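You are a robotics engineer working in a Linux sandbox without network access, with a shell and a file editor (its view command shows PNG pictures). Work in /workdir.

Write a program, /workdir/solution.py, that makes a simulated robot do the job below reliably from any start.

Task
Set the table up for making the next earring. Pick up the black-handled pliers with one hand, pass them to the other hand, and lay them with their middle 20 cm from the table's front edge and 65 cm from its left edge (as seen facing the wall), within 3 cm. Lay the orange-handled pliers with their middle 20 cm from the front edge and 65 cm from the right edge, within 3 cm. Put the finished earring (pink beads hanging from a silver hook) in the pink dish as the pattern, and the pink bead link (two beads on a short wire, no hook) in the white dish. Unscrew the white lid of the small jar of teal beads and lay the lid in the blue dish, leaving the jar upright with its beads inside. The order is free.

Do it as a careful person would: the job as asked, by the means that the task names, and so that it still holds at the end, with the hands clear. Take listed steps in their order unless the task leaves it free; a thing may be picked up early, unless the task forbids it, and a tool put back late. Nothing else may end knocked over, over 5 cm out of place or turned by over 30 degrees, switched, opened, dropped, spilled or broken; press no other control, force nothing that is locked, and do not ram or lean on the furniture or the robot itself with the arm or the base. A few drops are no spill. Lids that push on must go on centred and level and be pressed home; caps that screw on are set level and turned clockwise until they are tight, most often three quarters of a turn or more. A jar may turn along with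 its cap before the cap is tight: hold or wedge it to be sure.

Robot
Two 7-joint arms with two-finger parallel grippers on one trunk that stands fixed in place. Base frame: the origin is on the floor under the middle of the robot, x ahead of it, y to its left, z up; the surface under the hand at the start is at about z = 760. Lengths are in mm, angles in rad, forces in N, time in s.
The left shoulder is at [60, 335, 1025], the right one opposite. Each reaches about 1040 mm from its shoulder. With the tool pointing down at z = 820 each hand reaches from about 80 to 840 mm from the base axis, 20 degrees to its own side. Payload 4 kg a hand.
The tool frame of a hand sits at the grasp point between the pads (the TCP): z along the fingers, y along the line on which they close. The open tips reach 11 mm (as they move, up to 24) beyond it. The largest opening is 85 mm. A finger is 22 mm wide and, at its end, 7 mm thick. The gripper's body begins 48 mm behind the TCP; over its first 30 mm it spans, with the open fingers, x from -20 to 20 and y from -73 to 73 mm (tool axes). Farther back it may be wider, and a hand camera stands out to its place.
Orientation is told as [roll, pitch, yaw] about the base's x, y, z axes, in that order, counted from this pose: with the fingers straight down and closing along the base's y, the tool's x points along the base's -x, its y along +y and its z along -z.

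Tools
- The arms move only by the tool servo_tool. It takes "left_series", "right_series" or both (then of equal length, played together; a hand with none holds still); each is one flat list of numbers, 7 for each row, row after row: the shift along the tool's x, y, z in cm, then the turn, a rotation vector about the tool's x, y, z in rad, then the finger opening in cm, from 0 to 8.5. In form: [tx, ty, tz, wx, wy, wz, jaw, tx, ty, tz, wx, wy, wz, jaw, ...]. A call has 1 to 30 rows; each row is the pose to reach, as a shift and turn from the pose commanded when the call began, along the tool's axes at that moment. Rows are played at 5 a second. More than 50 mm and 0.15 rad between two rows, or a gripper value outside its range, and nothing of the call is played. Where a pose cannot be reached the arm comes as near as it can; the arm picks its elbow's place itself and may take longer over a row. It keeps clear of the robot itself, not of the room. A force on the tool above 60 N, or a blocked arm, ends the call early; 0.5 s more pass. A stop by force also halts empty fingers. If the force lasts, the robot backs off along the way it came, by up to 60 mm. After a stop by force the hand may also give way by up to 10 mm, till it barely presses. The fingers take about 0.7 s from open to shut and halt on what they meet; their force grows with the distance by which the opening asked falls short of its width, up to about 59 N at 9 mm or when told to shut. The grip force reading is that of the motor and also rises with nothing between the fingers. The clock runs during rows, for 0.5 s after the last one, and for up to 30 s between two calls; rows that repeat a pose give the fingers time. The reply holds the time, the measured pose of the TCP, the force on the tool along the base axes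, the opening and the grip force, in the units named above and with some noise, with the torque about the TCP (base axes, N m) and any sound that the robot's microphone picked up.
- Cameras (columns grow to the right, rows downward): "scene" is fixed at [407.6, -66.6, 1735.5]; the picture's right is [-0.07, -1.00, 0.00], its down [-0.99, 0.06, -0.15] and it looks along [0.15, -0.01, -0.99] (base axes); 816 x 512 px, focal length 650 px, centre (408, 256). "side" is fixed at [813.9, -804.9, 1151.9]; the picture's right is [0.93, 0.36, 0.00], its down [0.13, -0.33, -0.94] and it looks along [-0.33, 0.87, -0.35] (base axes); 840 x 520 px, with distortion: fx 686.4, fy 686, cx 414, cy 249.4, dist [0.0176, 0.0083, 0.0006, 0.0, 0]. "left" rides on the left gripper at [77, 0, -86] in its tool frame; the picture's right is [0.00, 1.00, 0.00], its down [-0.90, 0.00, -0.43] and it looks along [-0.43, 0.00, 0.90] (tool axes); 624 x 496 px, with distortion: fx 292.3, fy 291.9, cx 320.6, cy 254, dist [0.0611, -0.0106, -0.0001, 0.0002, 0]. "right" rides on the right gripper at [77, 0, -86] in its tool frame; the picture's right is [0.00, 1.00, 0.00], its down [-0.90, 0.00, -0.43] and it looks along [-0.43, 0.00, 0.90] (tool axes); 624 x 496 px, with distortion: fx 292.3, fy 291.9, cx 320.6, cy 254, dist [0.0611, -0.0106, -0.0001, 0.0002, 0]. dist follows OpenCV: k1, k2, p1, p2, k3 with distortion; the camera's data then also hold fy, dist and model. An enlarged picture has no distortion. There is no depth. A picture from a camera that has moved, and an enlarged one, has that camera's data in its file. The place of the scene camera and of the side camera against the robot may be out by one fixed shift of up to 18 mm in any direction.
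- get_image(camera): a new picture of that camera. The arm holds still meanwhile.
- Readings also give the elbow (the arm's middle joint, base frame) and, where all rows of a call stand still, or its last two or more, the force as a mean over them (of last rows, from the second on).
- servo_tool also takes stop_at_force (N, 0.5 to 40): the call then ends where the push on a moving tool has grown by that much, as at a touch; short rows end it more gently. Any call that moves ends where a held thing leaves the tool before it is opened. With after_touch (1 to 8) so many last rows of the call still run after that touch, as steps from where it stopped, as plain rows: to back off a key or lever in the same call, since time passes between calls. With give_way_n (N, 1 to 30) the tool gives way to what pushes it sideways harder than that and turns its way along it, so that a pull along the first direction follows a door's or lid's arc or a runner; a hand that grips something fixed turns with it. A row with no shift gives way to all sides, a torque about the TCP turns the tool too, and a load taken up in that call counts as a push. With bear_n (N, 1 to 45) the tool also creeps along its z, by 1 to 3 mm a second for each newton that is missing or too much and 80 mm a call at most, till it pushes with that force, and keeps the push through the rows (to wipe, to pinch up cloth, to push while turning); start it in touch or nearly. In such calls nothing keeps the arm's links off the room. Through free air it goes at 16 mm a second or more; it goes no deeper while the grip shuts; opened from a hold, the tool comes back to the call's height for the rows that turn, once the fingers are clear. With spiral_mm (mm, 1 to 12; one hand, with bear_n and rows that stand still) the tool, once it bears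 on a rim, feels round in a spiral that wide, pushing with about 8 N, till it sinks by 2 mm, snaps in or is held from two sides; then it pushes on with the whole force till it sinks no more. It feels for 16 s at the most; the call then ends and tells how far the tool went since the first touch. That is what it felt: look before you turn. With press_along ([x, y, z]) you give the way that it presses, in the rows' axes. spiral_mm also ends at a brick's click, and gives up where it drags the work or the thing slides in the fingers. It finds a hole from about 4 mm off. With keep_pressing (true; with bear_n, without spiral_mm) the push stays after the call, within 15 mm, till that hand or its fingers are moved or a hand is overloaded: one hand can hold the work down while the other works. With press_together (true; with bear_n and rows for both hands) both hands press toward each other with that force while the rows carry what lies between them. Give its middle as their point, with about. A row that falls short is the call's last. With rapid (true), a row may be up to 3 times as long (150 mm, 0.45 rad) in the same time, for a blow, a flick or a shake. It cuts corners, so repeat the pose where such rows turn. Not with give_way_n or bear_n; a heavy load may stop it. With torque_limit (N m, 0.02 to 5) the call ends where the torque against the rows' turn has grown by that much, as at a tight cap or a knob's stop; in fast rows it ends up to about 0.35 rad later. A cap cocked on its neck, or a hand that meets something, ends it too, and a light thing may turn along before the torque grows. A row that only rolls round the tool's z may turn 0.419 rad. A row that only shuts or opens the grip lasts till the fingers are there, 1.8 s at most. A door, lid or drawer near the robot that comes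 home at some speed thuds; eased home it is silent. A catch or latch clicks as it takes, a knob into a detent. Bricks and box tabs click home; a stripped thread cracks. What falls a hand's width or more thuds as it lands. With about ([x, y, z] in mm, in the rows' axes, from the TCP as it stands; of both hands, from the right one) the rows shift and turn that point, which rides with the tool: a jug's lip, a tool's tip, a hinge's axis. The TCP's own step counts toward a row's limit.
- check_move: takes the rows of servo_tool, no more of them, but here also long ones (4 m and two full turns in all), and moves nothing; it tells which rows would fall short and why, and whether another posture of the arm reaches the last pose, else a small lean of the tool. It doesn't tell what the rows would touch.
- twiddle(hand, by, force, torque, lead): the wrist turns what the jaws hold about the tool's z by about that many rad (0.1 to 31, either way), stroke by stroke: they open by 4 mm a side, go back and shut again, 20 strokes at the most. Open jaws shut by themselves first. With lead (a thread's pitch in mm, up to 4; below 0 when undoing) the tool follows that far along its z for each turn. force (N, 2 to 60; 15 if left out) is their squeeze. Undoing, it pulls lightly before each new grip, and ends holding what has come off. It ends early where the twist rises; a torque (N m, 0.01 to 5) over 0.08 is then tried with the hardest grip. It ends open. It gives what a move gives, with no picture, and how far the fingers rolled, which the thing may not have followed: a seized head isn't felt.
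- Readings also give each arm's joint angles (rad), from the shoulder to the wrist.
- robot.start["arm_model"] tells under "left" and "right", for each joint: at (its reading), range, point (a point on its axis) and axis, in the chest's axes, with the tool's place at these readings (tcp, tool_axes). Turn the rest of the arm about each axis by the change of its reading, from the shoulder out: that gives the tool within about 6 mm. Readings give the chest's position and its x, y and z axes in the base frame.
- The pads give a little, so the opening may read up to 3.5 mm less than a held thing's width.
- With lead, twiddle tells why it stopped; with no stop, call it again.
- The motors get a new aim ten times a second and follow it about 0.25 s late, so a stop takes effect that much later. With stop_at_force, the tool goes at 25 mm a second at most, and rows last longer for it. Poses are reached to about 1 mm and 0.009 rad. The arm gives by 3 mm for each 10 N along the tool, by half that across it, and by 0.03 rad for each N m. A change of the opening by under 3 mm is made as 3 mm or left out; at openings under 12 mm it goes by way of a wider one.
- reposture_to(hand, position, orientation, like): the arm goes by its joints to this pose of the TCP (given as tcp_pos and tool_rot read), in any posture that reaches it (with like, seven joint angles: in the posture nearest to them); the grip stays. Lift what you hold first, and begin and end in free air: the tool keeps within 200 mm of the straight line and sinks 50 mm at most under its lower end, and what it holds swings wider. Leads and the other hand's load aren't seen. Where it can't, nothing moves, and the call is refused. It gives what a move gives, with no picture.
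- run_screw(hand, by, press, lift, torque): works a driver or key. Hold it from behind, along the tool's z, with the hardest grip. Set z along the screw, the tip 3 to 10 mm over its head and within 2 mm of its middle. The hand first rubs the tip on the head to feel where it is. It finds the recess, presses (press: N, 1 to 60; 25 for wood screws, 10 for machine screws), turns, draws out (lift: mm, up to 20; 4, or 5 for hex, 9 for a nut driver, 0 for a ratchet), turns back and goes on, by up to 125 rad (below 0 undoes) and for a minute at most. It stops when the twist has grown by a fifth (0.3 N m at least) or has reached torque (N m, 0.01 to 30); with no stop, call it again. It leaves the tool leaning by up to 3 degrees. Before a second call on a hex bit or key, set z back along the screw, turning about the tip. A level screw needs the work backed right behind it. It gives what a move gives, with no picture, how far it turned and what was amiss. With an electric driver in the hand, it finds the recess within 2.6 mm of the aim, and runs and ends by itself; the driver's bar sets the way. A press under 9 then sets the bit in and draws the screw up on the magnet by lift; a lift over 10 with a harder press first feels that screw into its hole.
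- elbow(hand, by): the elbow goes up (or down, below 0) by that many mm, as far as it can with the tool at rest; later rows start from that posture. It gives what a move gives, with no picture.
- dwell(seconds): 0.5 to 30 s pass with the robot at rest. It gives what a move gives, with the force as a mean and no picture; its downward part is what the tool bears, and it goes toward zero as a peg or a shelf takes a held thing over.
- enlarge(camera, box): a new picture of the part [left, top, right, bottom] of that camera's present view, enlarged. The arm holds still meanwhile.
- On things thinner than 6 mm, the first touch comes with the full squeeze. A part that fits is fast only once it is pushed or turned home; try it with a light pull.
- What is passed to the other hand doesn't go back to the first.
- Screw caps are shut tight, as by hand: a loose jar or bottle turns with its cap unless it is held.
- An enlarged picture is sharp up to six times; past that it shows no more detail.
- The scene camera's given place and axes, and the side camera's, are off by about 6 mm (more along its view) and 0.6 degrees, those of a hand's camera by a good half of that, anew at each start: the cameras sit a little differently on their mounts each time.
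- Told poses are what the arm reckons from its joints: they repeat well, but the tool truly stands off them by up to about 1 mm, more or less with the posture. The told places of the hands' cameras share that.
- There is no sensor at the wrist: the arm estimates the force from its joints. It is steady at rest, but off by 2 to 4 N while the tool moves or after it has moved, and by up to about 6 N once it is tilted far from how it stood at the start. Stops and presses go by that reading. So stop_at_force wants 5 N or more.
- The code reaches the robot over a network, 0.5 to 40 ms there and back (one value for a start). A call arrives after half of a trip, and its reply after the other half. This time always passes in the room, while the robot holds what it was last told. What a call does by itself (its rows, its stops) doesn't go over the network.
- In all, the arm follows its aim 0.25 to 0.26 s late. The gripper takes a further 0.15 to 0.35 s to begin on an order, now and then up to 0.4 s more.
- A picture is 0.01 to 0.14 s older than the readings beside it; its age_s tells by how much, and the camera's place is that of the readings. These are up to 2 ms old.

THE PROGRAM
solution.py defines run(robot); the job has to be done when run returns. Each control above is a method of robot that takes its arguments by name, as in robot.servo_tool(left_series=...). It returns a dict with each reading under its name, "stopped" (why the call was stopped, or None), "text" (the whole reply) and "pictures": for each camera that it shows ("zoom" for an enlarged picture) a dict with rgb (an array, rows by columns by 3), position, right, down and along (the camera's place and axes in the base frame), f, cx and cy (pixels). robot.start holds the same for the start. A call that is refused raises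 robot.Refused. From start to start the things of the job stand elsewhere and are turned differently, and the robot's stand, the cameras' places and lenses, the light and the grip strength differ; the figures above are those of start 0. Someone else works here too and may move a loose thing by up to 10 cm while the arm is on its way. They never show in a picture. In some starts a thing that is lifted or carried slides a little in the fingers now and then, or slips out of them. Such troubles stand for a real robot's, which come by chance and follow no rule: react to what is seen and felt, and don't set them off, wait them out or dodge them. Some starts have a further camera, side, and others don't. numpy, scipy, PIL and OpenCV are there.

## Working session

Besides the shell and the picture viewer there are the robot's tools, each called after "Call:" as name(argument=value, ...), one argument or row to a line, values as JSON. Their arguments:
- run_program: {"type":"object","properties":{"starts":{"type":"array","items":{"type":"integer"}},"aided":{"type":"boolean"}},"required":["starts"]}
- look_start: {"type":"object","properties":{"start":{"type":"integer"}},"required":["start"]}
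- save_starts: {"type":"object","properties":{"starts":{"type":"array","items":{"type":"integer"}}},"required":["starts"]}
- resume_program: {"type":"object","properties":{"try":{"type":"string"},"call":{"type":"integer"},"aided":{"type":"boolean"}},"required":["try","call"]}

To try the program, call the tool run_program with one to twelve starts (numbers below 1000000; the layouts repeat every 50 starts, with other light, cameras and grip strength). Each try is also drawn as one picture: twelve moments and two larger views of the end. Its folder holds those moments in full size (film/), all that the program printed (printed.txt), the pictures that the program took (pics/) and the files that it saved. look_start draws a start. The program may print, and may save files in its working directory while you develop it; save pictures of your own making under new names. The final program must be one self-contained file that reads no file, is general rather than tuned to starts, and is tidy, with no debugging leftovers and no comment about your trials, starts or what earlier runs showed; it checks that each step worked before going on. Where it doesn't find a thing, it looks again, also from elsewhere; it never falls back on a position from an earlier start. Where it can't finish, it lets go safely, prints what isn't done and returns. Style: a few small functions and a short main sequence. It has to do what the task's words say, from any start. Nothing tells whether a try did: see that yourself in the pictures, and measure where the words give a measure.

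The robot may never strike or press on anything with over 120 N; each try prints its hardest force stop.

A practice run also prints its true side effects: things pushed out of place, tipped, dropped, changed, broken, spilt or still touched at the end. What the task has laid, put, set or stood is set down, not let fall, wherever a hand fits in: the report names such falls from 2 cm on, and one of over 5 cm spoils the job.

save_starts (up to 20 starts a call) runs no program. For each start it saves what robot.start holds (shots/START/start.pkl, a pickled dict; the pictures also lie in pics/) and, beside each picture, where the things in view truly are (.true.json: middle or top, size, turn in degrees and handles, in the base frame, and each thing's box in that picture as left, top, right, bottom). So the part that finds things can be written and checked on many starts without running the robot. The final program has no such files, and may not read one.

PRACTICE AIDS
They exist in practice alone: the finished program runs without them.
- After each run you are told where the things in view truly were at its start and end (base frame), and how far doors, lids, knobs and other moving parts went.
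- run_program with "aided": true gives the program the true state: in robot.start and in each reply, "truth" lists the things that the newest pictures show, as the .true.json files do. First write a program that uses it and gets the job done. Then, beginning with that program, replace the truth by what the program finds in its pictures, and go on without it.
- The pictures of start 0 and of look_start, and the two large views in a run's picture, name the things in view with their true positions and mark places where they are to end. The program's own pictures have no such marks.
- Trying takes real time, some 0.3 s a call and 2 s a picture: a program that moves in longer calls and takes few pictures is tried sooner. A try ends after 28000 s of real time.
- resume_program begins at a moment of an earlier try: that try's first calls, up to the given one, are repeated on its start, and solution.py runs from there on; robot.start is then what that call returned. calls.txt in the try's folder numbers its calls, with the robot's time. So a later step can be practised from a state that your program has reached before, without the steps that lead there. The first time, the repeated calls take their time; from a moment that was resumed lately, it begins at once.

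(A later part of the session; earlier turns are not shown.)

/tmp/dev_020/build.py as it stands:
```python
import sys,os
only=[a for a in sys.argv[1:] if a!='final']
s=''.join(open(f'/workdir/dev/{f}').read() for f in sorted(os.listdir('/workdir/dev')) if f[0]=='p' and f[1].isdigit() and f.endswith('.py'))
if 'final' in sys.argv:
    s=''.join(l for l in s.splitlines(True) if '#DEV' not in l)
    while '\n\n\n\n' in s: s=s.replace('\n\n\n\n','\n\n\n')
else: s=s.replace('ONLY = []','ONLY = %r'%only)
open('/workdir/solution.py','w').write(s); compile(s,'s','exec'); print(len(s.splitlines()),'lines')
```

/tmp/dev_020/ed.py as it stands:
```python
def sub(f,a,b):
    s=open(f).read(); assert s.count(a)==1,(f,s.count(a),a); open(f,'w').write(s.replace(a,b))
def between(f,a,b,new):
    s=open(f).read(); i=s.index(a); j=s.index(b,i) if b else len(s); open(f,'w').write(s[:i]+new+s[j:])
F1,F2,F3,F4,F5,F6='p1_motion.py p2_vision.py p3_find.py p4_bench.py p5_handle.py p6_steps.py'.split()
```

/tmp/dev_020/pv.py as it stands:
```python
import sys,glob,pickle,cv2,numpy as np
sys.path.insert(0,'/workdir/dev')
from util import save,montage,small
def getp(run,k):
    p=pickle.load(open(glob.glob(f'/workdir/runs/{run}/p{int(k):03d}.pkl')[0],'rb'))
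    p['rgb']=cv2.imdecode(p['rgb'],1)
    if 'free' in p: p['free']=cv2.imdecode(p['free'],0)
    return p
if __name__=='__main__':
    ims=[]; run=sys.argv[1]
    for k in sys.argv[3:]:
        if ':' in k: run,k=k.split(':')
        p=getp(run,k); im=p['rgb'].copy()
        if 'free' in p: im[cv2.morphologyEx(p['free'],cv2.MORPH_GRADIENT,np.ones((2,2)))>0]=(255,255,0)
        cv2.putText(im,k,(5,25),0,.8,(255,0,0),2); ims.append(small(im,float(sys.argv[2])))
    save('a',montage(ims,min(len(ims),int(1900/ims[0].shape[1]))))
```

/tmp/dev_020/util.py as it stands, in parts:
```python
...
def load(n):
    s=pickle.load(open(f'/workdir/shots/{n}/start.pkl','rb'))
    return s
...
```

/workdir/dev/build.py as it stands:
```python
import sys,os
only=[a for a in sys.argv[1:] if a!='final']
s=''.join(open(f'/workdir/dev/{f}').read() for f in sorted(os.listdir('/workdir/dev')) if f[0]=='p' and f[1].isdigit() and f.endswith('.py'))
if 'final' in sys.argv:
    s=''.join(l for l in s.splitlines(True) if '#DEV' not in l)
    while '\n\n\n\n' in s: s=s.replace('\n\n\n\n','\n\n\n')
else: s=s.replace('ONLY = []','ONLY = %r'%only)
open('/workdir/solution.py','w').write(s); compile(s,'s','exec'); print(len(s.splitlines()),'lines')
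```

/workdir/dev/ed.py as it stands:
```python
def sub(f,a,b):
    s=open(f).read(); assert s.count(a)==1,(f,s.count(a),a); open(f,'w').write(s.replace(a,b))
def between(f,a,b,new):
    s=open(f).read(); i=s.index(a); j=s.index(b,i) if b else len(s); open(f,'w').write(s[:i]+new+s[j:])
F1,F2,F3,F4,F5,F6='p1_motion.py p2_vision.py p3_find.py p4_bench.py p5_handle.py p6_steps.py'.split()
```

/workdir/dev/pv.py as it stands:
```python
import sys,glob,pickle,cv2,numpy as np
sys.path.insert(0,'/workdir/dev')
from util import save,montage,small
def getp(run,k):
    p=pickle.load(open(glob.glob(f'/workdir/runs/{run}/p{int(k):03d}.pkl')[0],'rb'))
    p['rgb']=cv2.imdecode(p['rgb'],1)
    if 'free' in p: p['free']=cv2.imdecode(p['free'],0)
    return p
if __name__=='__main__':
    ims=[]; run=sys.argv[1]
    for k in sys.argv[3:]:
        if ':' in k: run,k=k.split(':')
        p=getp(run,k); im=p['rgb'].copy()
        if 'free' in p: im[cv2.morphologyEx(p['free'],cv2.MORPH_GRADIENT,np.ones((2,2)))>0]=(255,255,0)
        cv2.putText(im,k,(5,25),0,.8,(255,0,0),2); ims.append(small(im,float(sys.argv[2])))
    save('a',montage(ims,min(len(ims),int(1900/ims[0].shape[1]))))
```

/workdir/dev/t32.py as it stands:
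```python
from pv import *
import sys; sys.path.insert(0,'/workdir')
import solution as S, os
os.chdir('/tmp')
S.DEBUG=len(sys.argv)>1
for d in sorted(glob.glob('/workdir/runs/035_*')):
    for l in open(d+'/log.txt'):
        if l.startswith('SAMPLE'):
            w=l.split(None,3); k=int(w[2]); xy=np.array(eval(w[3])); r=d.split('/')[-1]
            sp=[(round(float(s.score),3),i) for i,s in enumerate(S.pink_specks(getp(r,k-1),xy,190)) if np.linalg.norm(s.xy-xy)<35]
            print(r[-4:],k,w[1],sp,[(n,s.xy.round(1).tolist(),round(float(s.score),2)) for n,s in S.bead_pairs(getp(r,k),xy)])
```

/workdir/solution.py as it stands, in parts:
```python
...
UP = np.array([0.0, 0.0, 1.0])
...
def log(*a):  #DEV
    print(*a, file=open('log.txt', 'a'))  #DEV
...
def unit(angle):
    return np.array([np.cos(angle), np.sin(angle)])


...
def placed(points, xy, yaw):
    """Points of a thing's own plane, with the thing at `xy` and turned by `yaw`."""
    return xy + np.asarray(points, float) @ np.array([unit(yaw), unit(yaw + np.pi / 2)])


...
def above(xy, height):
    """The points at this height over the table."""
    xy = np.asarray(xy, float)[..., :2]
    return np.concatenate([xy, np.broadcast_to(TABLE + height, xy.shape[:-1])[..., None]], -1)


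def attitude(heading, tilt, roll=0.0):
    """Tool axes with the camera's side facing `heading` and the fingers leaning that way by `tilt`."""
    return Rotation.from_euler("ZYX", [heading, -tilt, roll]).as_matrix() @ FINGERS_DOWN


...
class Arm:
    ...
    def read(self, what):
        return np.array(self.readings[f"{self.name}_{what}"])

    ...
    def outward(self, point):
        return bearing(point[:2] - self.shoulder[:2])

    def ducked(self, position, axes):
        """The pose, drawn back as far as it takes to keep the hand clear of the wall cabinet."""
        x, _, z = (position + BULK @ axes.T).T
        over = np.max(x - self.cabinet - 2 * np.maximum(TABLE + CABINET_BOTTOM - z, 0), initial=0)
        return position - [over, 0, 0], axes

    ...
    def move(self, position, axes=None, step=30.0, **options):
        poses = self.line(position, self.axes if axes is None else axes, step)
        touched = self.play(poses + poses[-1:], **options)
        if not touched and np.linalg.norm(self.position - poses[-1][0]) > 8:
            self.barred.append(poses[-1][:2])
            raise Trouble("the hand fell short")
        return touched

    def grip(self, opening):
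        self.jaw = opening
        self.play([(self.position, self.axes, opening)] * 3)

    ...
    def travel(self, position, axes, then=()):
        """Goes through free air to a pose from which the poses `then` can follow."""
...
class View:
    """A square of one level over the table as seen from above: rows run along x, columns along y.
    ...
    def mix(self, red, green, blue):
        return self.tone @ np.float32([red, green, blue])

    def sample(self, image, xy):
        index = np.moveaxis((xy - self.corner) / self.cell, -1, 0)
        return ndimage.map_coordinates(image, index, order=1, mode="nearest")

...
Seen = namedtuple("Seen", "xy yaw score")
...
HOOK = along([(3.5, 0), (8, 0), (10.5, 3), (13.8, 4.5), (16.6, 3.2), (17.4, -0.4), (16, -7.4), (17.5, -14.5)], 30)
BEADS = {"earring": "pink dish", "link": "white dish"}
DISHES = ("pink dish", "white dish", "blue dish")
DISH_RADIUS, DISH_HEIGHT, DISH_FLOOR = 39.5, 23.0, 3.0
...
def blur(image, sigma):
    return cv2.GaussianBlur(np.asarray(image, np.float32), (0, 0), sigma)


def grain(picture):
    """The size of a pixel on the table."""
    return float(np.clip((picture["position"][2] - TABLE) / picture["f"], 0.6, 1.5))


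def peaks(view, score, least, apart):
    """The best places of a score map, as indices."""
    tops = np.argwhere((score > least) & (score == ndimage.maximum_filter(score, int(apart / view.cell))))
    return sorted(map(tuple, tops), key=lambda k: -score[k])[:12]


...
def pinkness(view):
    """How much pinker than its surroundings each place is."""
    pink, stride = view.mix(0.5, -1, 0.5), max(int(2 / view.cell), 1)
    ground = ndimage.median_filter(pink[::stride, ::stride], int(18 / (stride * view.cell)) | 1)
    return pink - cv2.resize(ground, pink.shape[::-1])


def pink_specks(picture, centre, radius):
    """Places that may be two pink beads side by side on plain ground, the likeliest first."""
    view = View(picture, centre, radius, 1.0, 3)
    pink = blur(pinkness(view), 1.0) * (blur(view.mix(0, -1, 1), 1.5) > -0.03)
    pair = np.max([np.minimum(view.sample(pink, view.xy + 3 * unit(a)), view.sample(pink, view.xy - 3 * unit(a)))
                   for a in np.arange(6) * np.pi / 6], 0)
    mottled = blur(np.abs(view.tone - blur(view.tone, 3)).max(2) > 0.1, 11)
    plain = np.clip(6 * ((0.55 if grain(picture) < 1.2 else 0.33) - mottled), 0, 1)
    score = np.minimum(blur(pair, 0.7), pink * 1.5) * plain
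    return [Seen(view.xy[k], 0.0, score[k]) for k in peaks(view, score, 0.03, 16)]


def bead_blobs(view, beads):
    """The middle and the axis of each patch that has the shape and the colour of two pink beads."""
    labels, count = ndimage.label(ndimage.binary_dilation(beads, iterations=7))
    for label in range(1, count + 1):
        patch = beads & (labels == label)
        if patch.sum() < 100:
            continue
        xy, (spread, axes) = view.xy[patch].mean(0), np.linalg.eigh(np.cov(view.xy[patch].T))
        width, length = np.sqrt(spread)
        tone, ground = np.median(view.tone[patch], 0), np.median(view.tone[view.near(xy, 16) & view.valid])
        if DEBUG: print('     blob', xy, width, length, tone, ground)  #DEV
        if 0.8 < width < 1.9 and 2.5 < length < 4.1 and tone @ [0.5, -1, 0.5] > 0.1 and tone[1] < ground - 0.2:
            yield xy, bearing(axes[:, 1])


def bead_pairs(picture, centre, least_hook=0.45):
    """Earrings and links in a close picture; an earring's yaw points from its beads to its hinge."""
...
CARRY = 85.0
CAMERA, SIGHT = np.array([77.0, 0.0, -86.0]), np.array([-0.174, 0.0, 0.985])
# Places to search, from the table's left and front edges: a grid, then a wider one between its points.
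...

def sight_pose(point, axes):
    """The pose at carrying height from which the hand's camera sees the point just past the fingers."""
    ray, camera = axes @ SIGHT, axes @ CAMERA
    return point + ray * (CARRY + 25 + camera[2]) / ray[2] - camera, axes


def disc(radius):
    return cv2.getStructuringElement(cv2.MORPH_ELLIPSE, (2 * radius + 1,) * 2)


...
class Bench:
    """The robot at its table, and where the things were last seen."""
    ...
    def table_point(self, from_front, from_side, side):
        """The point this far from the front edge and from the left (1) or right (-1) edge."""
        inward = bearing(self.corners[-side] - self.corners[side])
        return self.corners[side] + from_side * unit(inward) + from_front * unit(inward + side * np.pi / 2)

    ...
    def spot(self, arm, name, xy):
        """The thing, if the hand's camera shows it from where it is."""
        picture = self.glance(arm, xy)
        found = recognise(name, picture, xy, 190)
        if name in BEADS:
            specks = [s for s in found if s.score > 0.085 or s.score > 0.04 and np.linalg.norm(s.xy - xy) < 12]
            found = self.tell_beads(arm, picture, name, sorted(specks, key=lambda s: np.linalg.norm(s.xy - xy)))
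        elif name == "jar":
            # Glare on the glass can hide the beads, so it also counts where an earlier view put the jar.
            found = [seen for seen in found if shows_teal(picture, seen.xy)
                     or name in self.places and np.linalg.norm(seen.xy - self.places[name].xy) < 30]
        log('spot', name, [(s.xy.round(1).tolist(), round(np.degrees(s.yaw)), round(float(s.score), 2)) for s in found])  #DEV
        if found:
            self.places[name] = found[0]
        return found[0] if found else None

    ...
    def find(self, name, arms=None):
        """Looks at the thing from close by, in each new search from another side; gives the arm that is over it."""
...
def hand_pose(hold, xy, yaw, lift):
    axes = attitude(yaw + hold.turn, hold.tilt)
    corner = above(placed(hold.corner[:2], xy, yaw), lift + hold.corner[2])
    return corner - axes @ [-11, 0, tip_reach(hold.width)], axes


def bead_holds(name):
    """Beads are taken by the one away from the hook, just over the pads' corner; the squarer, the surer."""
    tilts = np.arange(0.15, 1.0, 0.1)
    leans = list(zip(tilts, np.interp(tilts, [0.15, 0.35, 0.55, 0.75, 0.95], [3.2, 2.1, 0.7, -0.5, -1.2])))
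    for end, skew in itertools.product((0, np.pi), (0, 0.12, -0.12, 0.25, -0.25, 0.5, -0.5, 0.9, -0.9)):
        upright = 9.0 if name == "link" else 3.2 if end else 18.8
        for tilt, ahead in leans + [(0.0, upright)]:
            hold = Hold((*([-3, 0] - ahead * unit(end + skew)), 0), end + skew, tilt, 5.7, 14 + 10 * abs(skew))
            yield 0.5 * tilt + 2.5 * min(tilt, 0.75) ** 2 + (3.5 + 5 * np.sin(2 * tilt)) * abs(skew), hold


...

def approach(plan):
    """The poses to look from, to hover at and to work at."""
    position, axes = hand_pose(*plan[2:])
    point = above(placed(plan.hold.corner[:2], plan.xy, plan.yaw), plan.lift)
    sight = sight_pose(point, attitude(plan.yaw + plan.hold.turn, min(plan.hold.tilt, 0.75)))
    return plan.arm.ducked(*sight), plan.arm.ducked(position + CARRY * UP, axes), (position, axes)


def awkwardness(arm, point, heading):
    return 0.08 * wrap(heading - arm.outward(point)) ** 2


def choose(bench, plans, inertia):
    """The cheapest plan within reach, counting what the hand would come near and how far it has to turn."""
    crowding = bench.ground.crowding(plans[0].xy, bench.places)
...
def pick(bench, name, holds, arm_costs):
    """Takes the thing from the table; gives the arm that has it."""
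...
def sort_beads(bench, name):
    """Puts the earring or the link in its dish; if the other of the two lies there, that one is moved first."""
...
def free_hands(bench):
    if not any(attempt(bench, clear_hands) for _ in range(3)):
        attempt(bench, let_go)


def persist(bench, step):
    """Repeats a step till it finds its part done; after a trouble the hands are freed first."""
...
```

View /workdir/view/a.png

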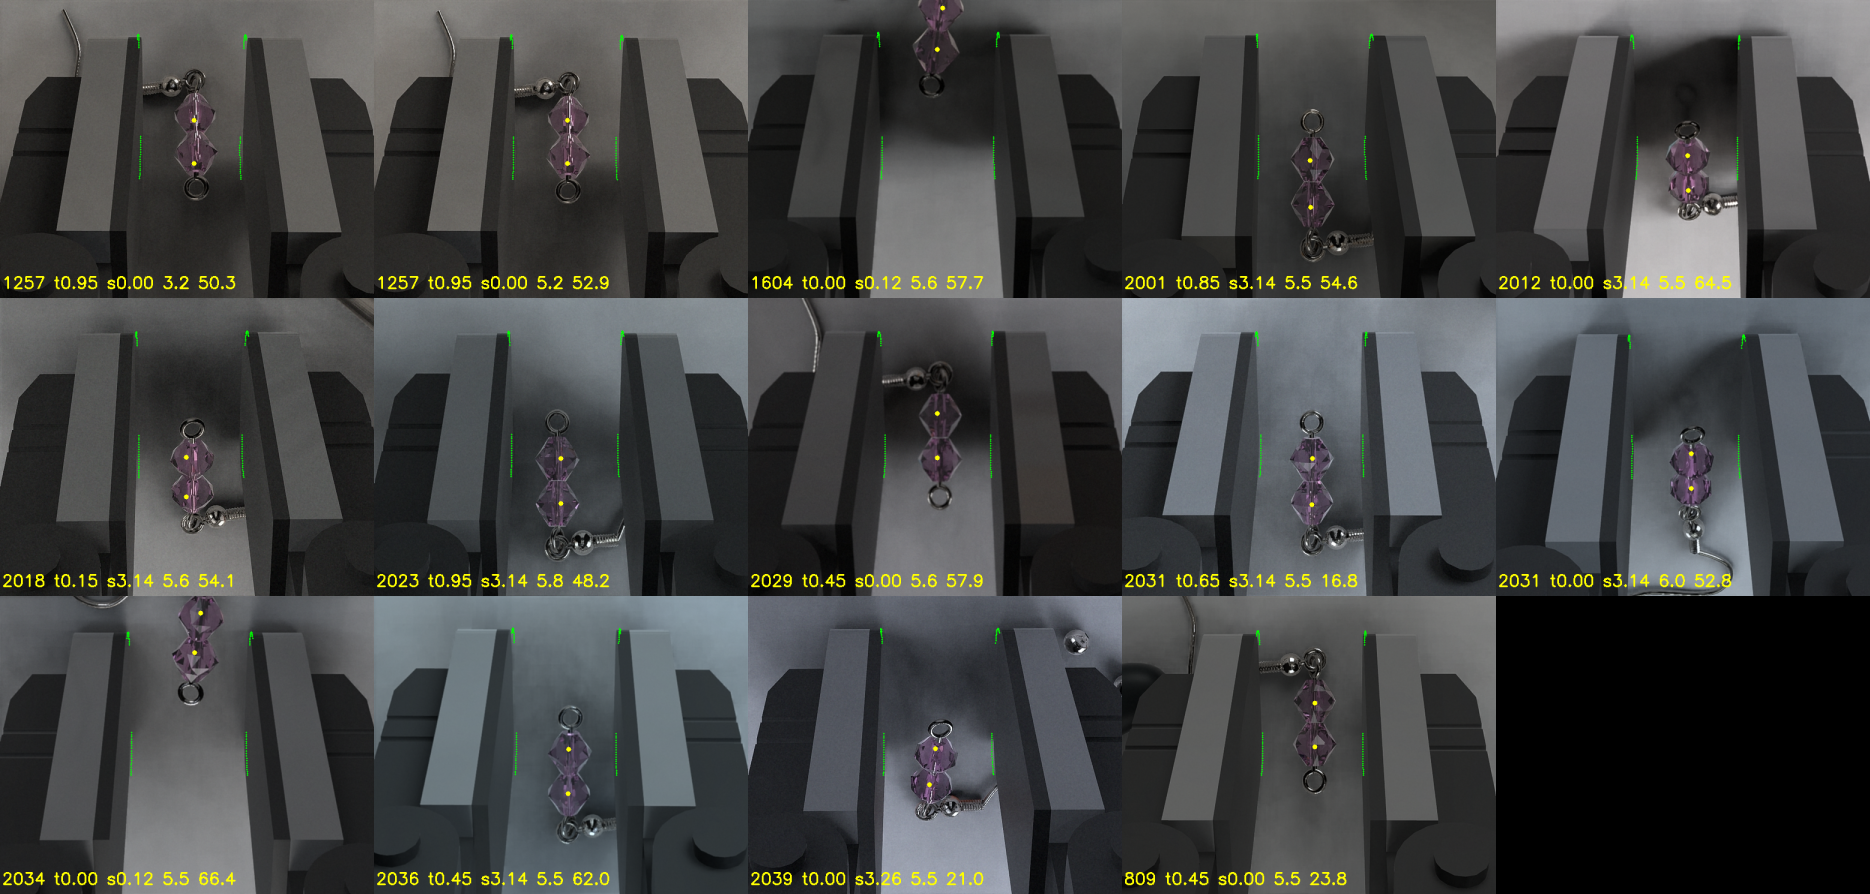

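```bash
cd /workdir/dev; cat > t33.py <<'E'
from pv import *
import sys; sys.path.insert(0,'/workdir')
import solution as S, os
from solution import *
os.chdir('/tmp')
def maps(picture,centre,radius):
    view = View(picture, centre, radius, 1.0, 3)
    pink = blur(pinkness(view), 1.0) * (blur(view.mix(0, -1, 1), 1.5) > -0.03)
    pair = np.max([np.minimum(view.sample(pink, view.xy + 3 * unit(a)), view.sample(pink, view.xy - 3 * unit(a))) for a in np.arange(6) * np.pi / 6], 0)
    mottled = blur(np.abs(view.tone - blur(view.tone, 3)).max(2) > 0.1, 11)
    hue=blur(view.tone-view.tone.mean(2,keepdims=True),1)
    motley=blur(np.abs(hue-blur(hue,3)).max(2)>0.035,11)
    return view,np.minimum(blur(pair, 0.7), pink * 1.5),mottled,motley
if __name__=='__main__':
  for d in sorted(glob.glob('/workdir/runs/035_*')):
    for l in list(open(d+'/log.txt')):
        if l.startswith('SAMPLE'):
            w=l.split(None,3); k=int(w[2]); xy=np.array(eval(w[3])); r=d.split('/')[-1]
            if k%4>1: continue
            view,raw,mottled,motley=maps(getp(r,k-1),xy,190)
            print(r[-4:],k,w[1],' '.join('%s%.2f/%.2f/%.2f'%('*' if np.linalg.norm(view.xy[p]-xy)<25 else '',raw[p],mottled[p],motley[p]) for p in peaks(view,raw,0.04,16)[:8]))
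  n=0
  for d in sorted(glob.glob('/workdir/runs/034_*')):
    L=open(d+'/log.txt').read().split('\n'); r=d.split('/')[-1]
    for i,l in enumerate(L):
        if l.startswith('spot link [(') :
            j=max(j for j in range(i) if L[j].startswith('glance')); k=int(L[j-1].split()[1]); xy=np.array(eval(l[10:])[0][0])
            view,raw,mottled,motley=maps(getp(r,k),xy,260)
            print(r[-4:],k,' '.join('%s%.2f/%.2f/%.2f'%('*' if np.linalg.norm(view.xy[p]-xy)<10 else '',raw[p],mottled[p],motley[p]) for p in peaks(view,raw,0.04,16)[:10]))
            break
E
python t33.py
```

```text
2104 25 link *0.14/0.62/0.10 0.13/0.62/0.10 0.04/0.10/0.01
2104 29 link *0.14/0.60/0.08 0.11/0.58/0.09 0.05/0.23/0.02
2104 33 earring 0.14/0.58/0.06 *0.11/0.55/0.06
2104 37 earring 0.14/0.56/0.05 *0.11/0.55/0.06
2112 25 link *0.14/0.59/0.07 0.13/0.60/0.11
2112 29 link *0.15/0.58/0.06 0.14/0.61/0.10
2112 33 earring 0.15/0.57/0.07 *0.12/0.54/0.06
2112 37 earring 0.15/0.57/0.05 *0.13/0.54/0.06
2118 25 earring 0.13/0.64/0.07 *0.12/0.60/0.06
2118 29 earring *0.11/0.55/0.03 0.10/0.61/0.03 0.04/0.22/0.06
2118 33 link 0.12/0.57/0.05 *0.09/0.65/0.06
2118 37 link 0.13/0.57/0.04 *0.08/0.65/0.04
2134 28 earring 0.15/0.52/0.08 0.12/0.54/0.04
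2134 32 earring 0.14/0.48/0.06 *0.11/0.48/0.03
2134 36 link 0.11/0.49/0.04 0.10/0.49/0.07
2134 40 link 0.13/0.39/0.06 0.10/0.47/0.02
2139 25 link 0.16/0.65/0.14 *0.11/0.62/0.06
2139 29 link 0.16/0.66/0.15 *0.10/0.61/0.04
2139 33 earring *0.15/0.64/0.16 0.11/0.60/0.06 0.05/0.21/0.00
2139 37 earring *0.16/0.62/0.14 0.13/0.60/0.06
1257 38 *0.15/0.06/0.04 0.12/0.36/0.09 0.09/0.34/0.06 0.09/0.37/0.14 0.08/0.32/0.10 0.07/0.34/0.11 0.07/0.05/0.04 0.06/0.08/0.07 0.06/0.07/0.06 0.06/0.06/0.05
1604 26 *0.13/0.06/0.03 0.13/0.21/0.09 0.11/0.18/0.09 0.08/0.22/0.07 0.07/0.16/0.04 0.07/0.25/0.11 0.06/0.22/0.10 0.05/0.08/0.06 0.05/0.07/0.05 0.05/0.06/0.05
2001 22 0.16/0.38/0.12 *0.14/0.06/0.04 0.08/0.38/0.07 0.07/0.07/0.06 0.06/0.05/0.04 0.06/0.06/0.05 0.06/0.06/0.05 0.06/0.08/0.07 0.06/0.06/0.05 0.06/0.06/0.04
2012 24 *0.14/0.07/0.03 0.07/0.06/0.04 0.07/0.08/0.06 0.07/0.09/0.07 0.07/0.07/0.06 0.07/0.06/0.05 0.06/0.07/0.06 0.06/0.09/0.07 0.06/0.06/0.05 0.05/0.09/0.07
2018 24 0.14/0.33/0.12 *0.14/0.06/0.04 0.13/0.36/0.11 0.08/0.36/0.13 0.08/0.29/0.07 0.07/0.34/0.11 0.06/0.05/0.05 0.06/0.06/0.06 0.06/0.05/0.05 0.05/0.08/0.07
2023 22 0.27/0.41/0.21 0.23/0.41/0.20 *0.14/0.06/0.04 0.10/0.18/0.06 0.10/0.35/0.16 0.07/0.22/0.10 0.06/0.18/0.07 0.06/0.05/0.04 0.06/0.06/0.05 0.05/0.05/0.04
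2029 25 *0.14/0.07/0.03 0.07/0.07/0.06 0.07/0.06/0.05 0.07/0.09/0.08 0.07/0.07/0.06 0.07/0.06/0.05 0.07/0.07/0.06 0.07/0.08/0.06 0.07/0.08/0.07 0.05/0.05/0.04
2031 31 *0.14/0.06/0.04 0.07/0.07/0.06 0.07/0.06/0.04 0.07/0.06/0.05 0.07/0.06/0.05 0.07/0.08/0.07 0.06/0.06/0.05 0.06/0.08/0.07 0.06/0.06/0.05 0.06/0.08/0.07
2034 26 *0.14/0.05/0.03 0.07/0.06/0.04 0.07/0.08/0.07 0.06/0.08/0.07 0.06/0.07/0.06 0.06/0.06/0.05 0.06/0.07/0.06 0.06/0.06/0.05 0.06/0.06/0.05 0.05/0.04/0.04
2036 22 *0.13/0.05/0.04 0.13/0.23/0.11 0.12/0.28/0.09 0.07/0.28/0.08 0.07/0.28/0.11 0.07/0.23/0.04 0.06/0.26/0.10 0.06/0.06/0.05 0.05/0.07/0.06 0.05/0.06/0.05
2039 24 *0.16/0.08/0.04 0.12/0.39/0.09 0.09/0.43/0.10 0.07/0.42/0.10 0.06/0.05/0.04 0.06/0.07/0.06 0.06/0.08/0.07 0.06/0.06/0.05 0.06/0.06/0.06 0.06/0.05/0.05
t809 160 0.15/0.37/0.10 *0.14/0.06/0.03 0.08/0.36/0.05 0.06/0.29/0.05 0.06/0.07/0.06 0.06/0.06/0.04 0.06/0.06/0.05 0.06/0.08/0.06 0.06/0.05/0.04 0.06/0.06/0.05
```

```bash
cd /workdir/dev; python build.py >/dev/null; cp ../solution.py /tmp/old_solution.py; cat > e3.py <<'E'
from ed import *
sub(F3,'''    """Places that may be two pink beads side by side on plain ground, the likeliest first."""''',
'''    """Places that may be two pink beads side by side, the likeliest first; from afar, only on plain ground."""''')
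sub(F3,'''    mottled = blur(np.abs(view.tone - blur(view.tone, 3)).max(2) > 0.1, 11)
    plain = np.clip(6 * ((0.55 if grain(picture) < 1.2 else 0.33) - mottled), 0, 1)
    score = np.minimum(blur(pair, 0.7), pink * 1.5) * plain
''','''    score = np.minimum(blur(pair, 0.7), pink * 1.5)
    if grain(picture) > 1.2:
        score *= np.clip(2 - 6 * blur(np.abs(view.tone - blur(view.tone, 3)).max(2) > 0.1, 11), 0, 1)
''')
sub(F3,"tone @ [0.5, -1, 0.5] > 0.1 and tone[1] < ground - 0.2:","tone @ [0.5, -1, 0.5] > 0.1 and abs(tone[1] - ground) > 0.2:")
sub(F4,"s.score > 0.085 or","s.score > 0.08 or")
sub(F4,"CAMERA, SIGHT = np.array([77.0, 0.0, -86.0]), np.array([-0.174, 0.0, 0.985])","CAMERA = np.array([77.0, 0.0, -86.0])")
between(F4,"def sight_pose","def disc",'''def sight_pose(point, axes, back=0.0):
    """The pose from which the hand's camera sees the point just past the fingers, or looking `back` between them."""
    ray, camera = axes @ np.insert(unit(np.pi / 2 + np.clip(back, 0.175, 0.7)), 1, 0), axes @ CAMERA
    return point + ray * (CARRY + 25 + camera[2]) / ray[2] - camera, axes


''')
between(F5,"def approach","def awkwardness",'''def approach(plan):
    """The poses to look from, to hover at and to work at.

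    Beads are looked at from straight above, where it doesn't matter what they lie on."""
    position, axes = hand_pose(*plan[2:])
    point = above(placed(plan.hold.corner[:2], plan.xy, plan.yaw), plan.lift)
    if plan.hold.width == BEAD_WIDTH and not plan.arm.load:
        sight = sight_pose(point, axes, back=plan.hold.tilt)
    else:
        sight = sight_pose(point, attitude(plan.yaw + plan.hold.turn, min(plan.hold.tilt, 0.75)))
    return plan.arm.ducked(*sight), plan.arm.ducked(position + CARRY * UP, axes), (position, axes)


''')
sub(F5,"end + skew, tilt, 5.7, 14 + 10 * abs(skew))","end + skew, tilt, BEAD_WIDTH, 14 + 10 * abs(skew))")
sub(F3,'''BEADS = {"earring": "pink dish", "link": "white dish"}
''','''BEADS, BEAD_WIDTH = {"earring": "pink dish", "link": "white dish"}, 5.7
''')
E
python e3.py; python build.py; python t32.py | cut -c1-150; cat > t34.py <<'E'
from pv import *
import sys; sys.path.insert(0,'/workdir'); sys.path.insert(0,'/tmp')
import solution as S, old_solution as O, os
from multiprocessing import Pool
os.chdir('/tmp')
def work(f):
    r=f.split('/')[-2]; k=int(f.split('/')[-1][1:-4]); p=getp(r,k)
    if not 600<p['f']<2000 or 'free' not in p: return
    ray=np.array(p['along'])+(312-p['cx'])/p['f']*np.array(p['right'])+(248-p['cy'])/p['f']*np.array(p['down'])
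    if p['position'][2]<930: return
    xy=(p['position']+ray*(763-p['position'][2])/ray[2])[:2]
    try: a,b=[[(n,s.xy.round().tolist()) for n,s in M.bead_pairs(p,xy)] for M in (O,S)]
    except Exception as e: return
    return r,k,a,b
fs=sorted(f for a in sys.argv[1:] for f in glob.glob(f'/workdir/runs/{a}/p*.pkl'))
with Pool(os.cpu_count()) as P: res=[x for x in P.map(work,fs,chunksize=10) if x]
print(len(res),sum(bool(x[2]) for x in res))
for x in res:
    if x[2]!=x[3]: print(*x)
E
nproc; time timeout 550 python t34.py "034*" "022_start1429" "026_start1257"
```

```text
1440 lines
2104 25 link [(0.144, 0)] [('earring', [769.8, -9.3], 0.99)]
2104 27 link [(0.148, 0)] [('earring', [769.9, -7.4], 1.0)]
2104 29 link [(0.139, 0)] [('earring', [770.9, -5.5], 1.0)]
2104 31 link [(0.116, 0)] [('earring', [770.4, -4.8], 1.0)]
2104 33 earring [(0.106, 1)] [('earring', [791.4, -113.5], 1.0)]
2104 35 earring [(0.108, 1)] [('earring', [791.2, -113.5], 1.0)]
2104 37 earring [(0.115, 1)] [('earring', [793.0, -106.5], 1.0)]
2104 39 earring [(0.103, 1)] [('earring', [792.9, -106.8], 1.0)]
2112 25 link [(0.139, 0)] [('earring', [820.4, -58.4], 1.0)]
2112 27 link [(0.142, 0)] [('earring', [820.4, -57.2], 1.0)]
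2112 29 link [(0.149, 0)] [('earring', [820.4, -56.8], 0.99)]
2112 31 link [(0.13, 1)] [('earring', [819.7, -55.4], 1.0)]
2112 33 earring [(0.125, 1)] [('earring', [825.3, -148.0], 1.0)]
2112 35 earring [(0.143, 1)] [('earring', [825.3, -148.0], 1.0)]
2112 37 earring [(0.126, 1)] [('earring', [826.0, -144.5], 1.0)]
2112 39 earring [(0.119, 1)] [('earring', [825.5, -144.4], 1.0)]
2118 25 earring [(0.122, 1)] [('earring', [833.3, -7.8], 1.0)]
2118 27 earring [(0.131, 0)] [('earring', [832.8, -7.0], 1.0)]
2118 29 earring [(0.114, 0)] [('earring', [833.6, -7.4], 1.0)]
2118 31 earring [(0.121, 0)] [('earring', [833.7, -7.1], 1.0)]
2118 33 link [(0.093, 1)] [('earring', [894.7, -93.9], 0.91)]
2118 35 link [(0.094, 1), (0.04, 2)] [('earring', [894.8, -93.7], 0.89)]
2118 37 link [(0.085, 1)] [('earring', [895.7, -90.7], 0.88)]
2118 39 link [(0.118, 1)] [('earring', [895.4, -90.9], 0.87)]
2134 28 earring [(0.116, 1)] [('earring', [726.9, -55.4], 0.98)]
2134 30 earring [(0.108, 1)] [('earring', [726.6, -55.7], 1.0)]
2134 32 earring [(0.111, 1)] [('earring', [728.4, -55.2], 1.0)]
2134 34 earring [(0.108, 0)] []
2134 36 link [(0.095, 1)] [('earring', [763.3, -168.2], 0.78)]
2134 38 link [(0.13, 0)] [('earring', [763.5, -168.4], 0.75)]
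2134 40 link [(0.134, 0)] [('earring', [765.6, -165.6], 0.6)]
2134 42 link [(0.137, 0)] [('earring', [765.7, -165.5], 0.61)]
2139 25 link [(0.109, 1)] [('earring', [788.9, -8.4], 0.98)]
2139 27 link [(0.111, 1)] [('earring', [789.0, -9.0], 0.97)]
2139 29 link [(0.104, 1)] [('earring', [790.5, -9.2], 0.96)]
2139 31 link [(0.124, 1)] [('earring', [790.6, -9.1], 0.95)]
2139 33 earring [(0.152, 0)] [('earring', [818.7, -77.5], 1.0)]
2139 35 earring [(0.147, 0)] [('earring', [818.8, -77.7], 1.0)]
2139 37 earring [(0.157, 0)] [('earring', [820.4, -76.8], 1.0)]
2139 39 earring [(0.158, 0)] [('earring', [820.2, -76.3], 1.0)]
2
347 198
real	1m8.329s
user	1m59.391s
sys	0m12.171s
```

```bash
cd /workdir/dev; cat > exp5.py <<'E'


def run(robot):
    bench = Bench(robot)
    persist(bench, survey)
    bench.searches = 1
    rng = np.random.default_rng(int(abs(bench.corners[1].sum() * 1000)))
    for name in ["earring", "link"]:
        log('=====', name)
        try:
            bench.find(name)
            arm = pick(bench, name, list(bead_holds(name)), {a: 0 for a in bench.arms})
            if name == "earring":
                xy = bench.table_point(519, 898, 1) + rng.uniform(-55, 35) * unit(1.85) + rng.uniform(-20, 20) * unit(0.28)
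            else:
                xy = bench.table_point(rng.uniform(250, 520), rng.uniform(650, 1000), 1)
            hold = arm.load[1]._replace(tilt=0.75)
            yaw = arm.outward(xy) - hold.turn + rng.uniform(-0.5, 0.5)
            arm.travel(*hand_pose(hold, xy, yaw, CARRY))
            if name == "earring":
                arm.move(*hand_pose(hold, xy, yaw, 30))
            arm.load = None
            arm.grip(20)
            bench.places[name] = Seen(arm.position[:2], 0.0, 0.0)
            log('DROPPED', name, xy)
        except Trouble as t:
            log('skip', t)
        free_hands(bench)
        print(name, persist(bench, lambda b: sort_beads(b, name)))
    free_hands(bench)
E
python build.py; cat exp5.py >> ../solution.py
```

```text
1440 lines
```

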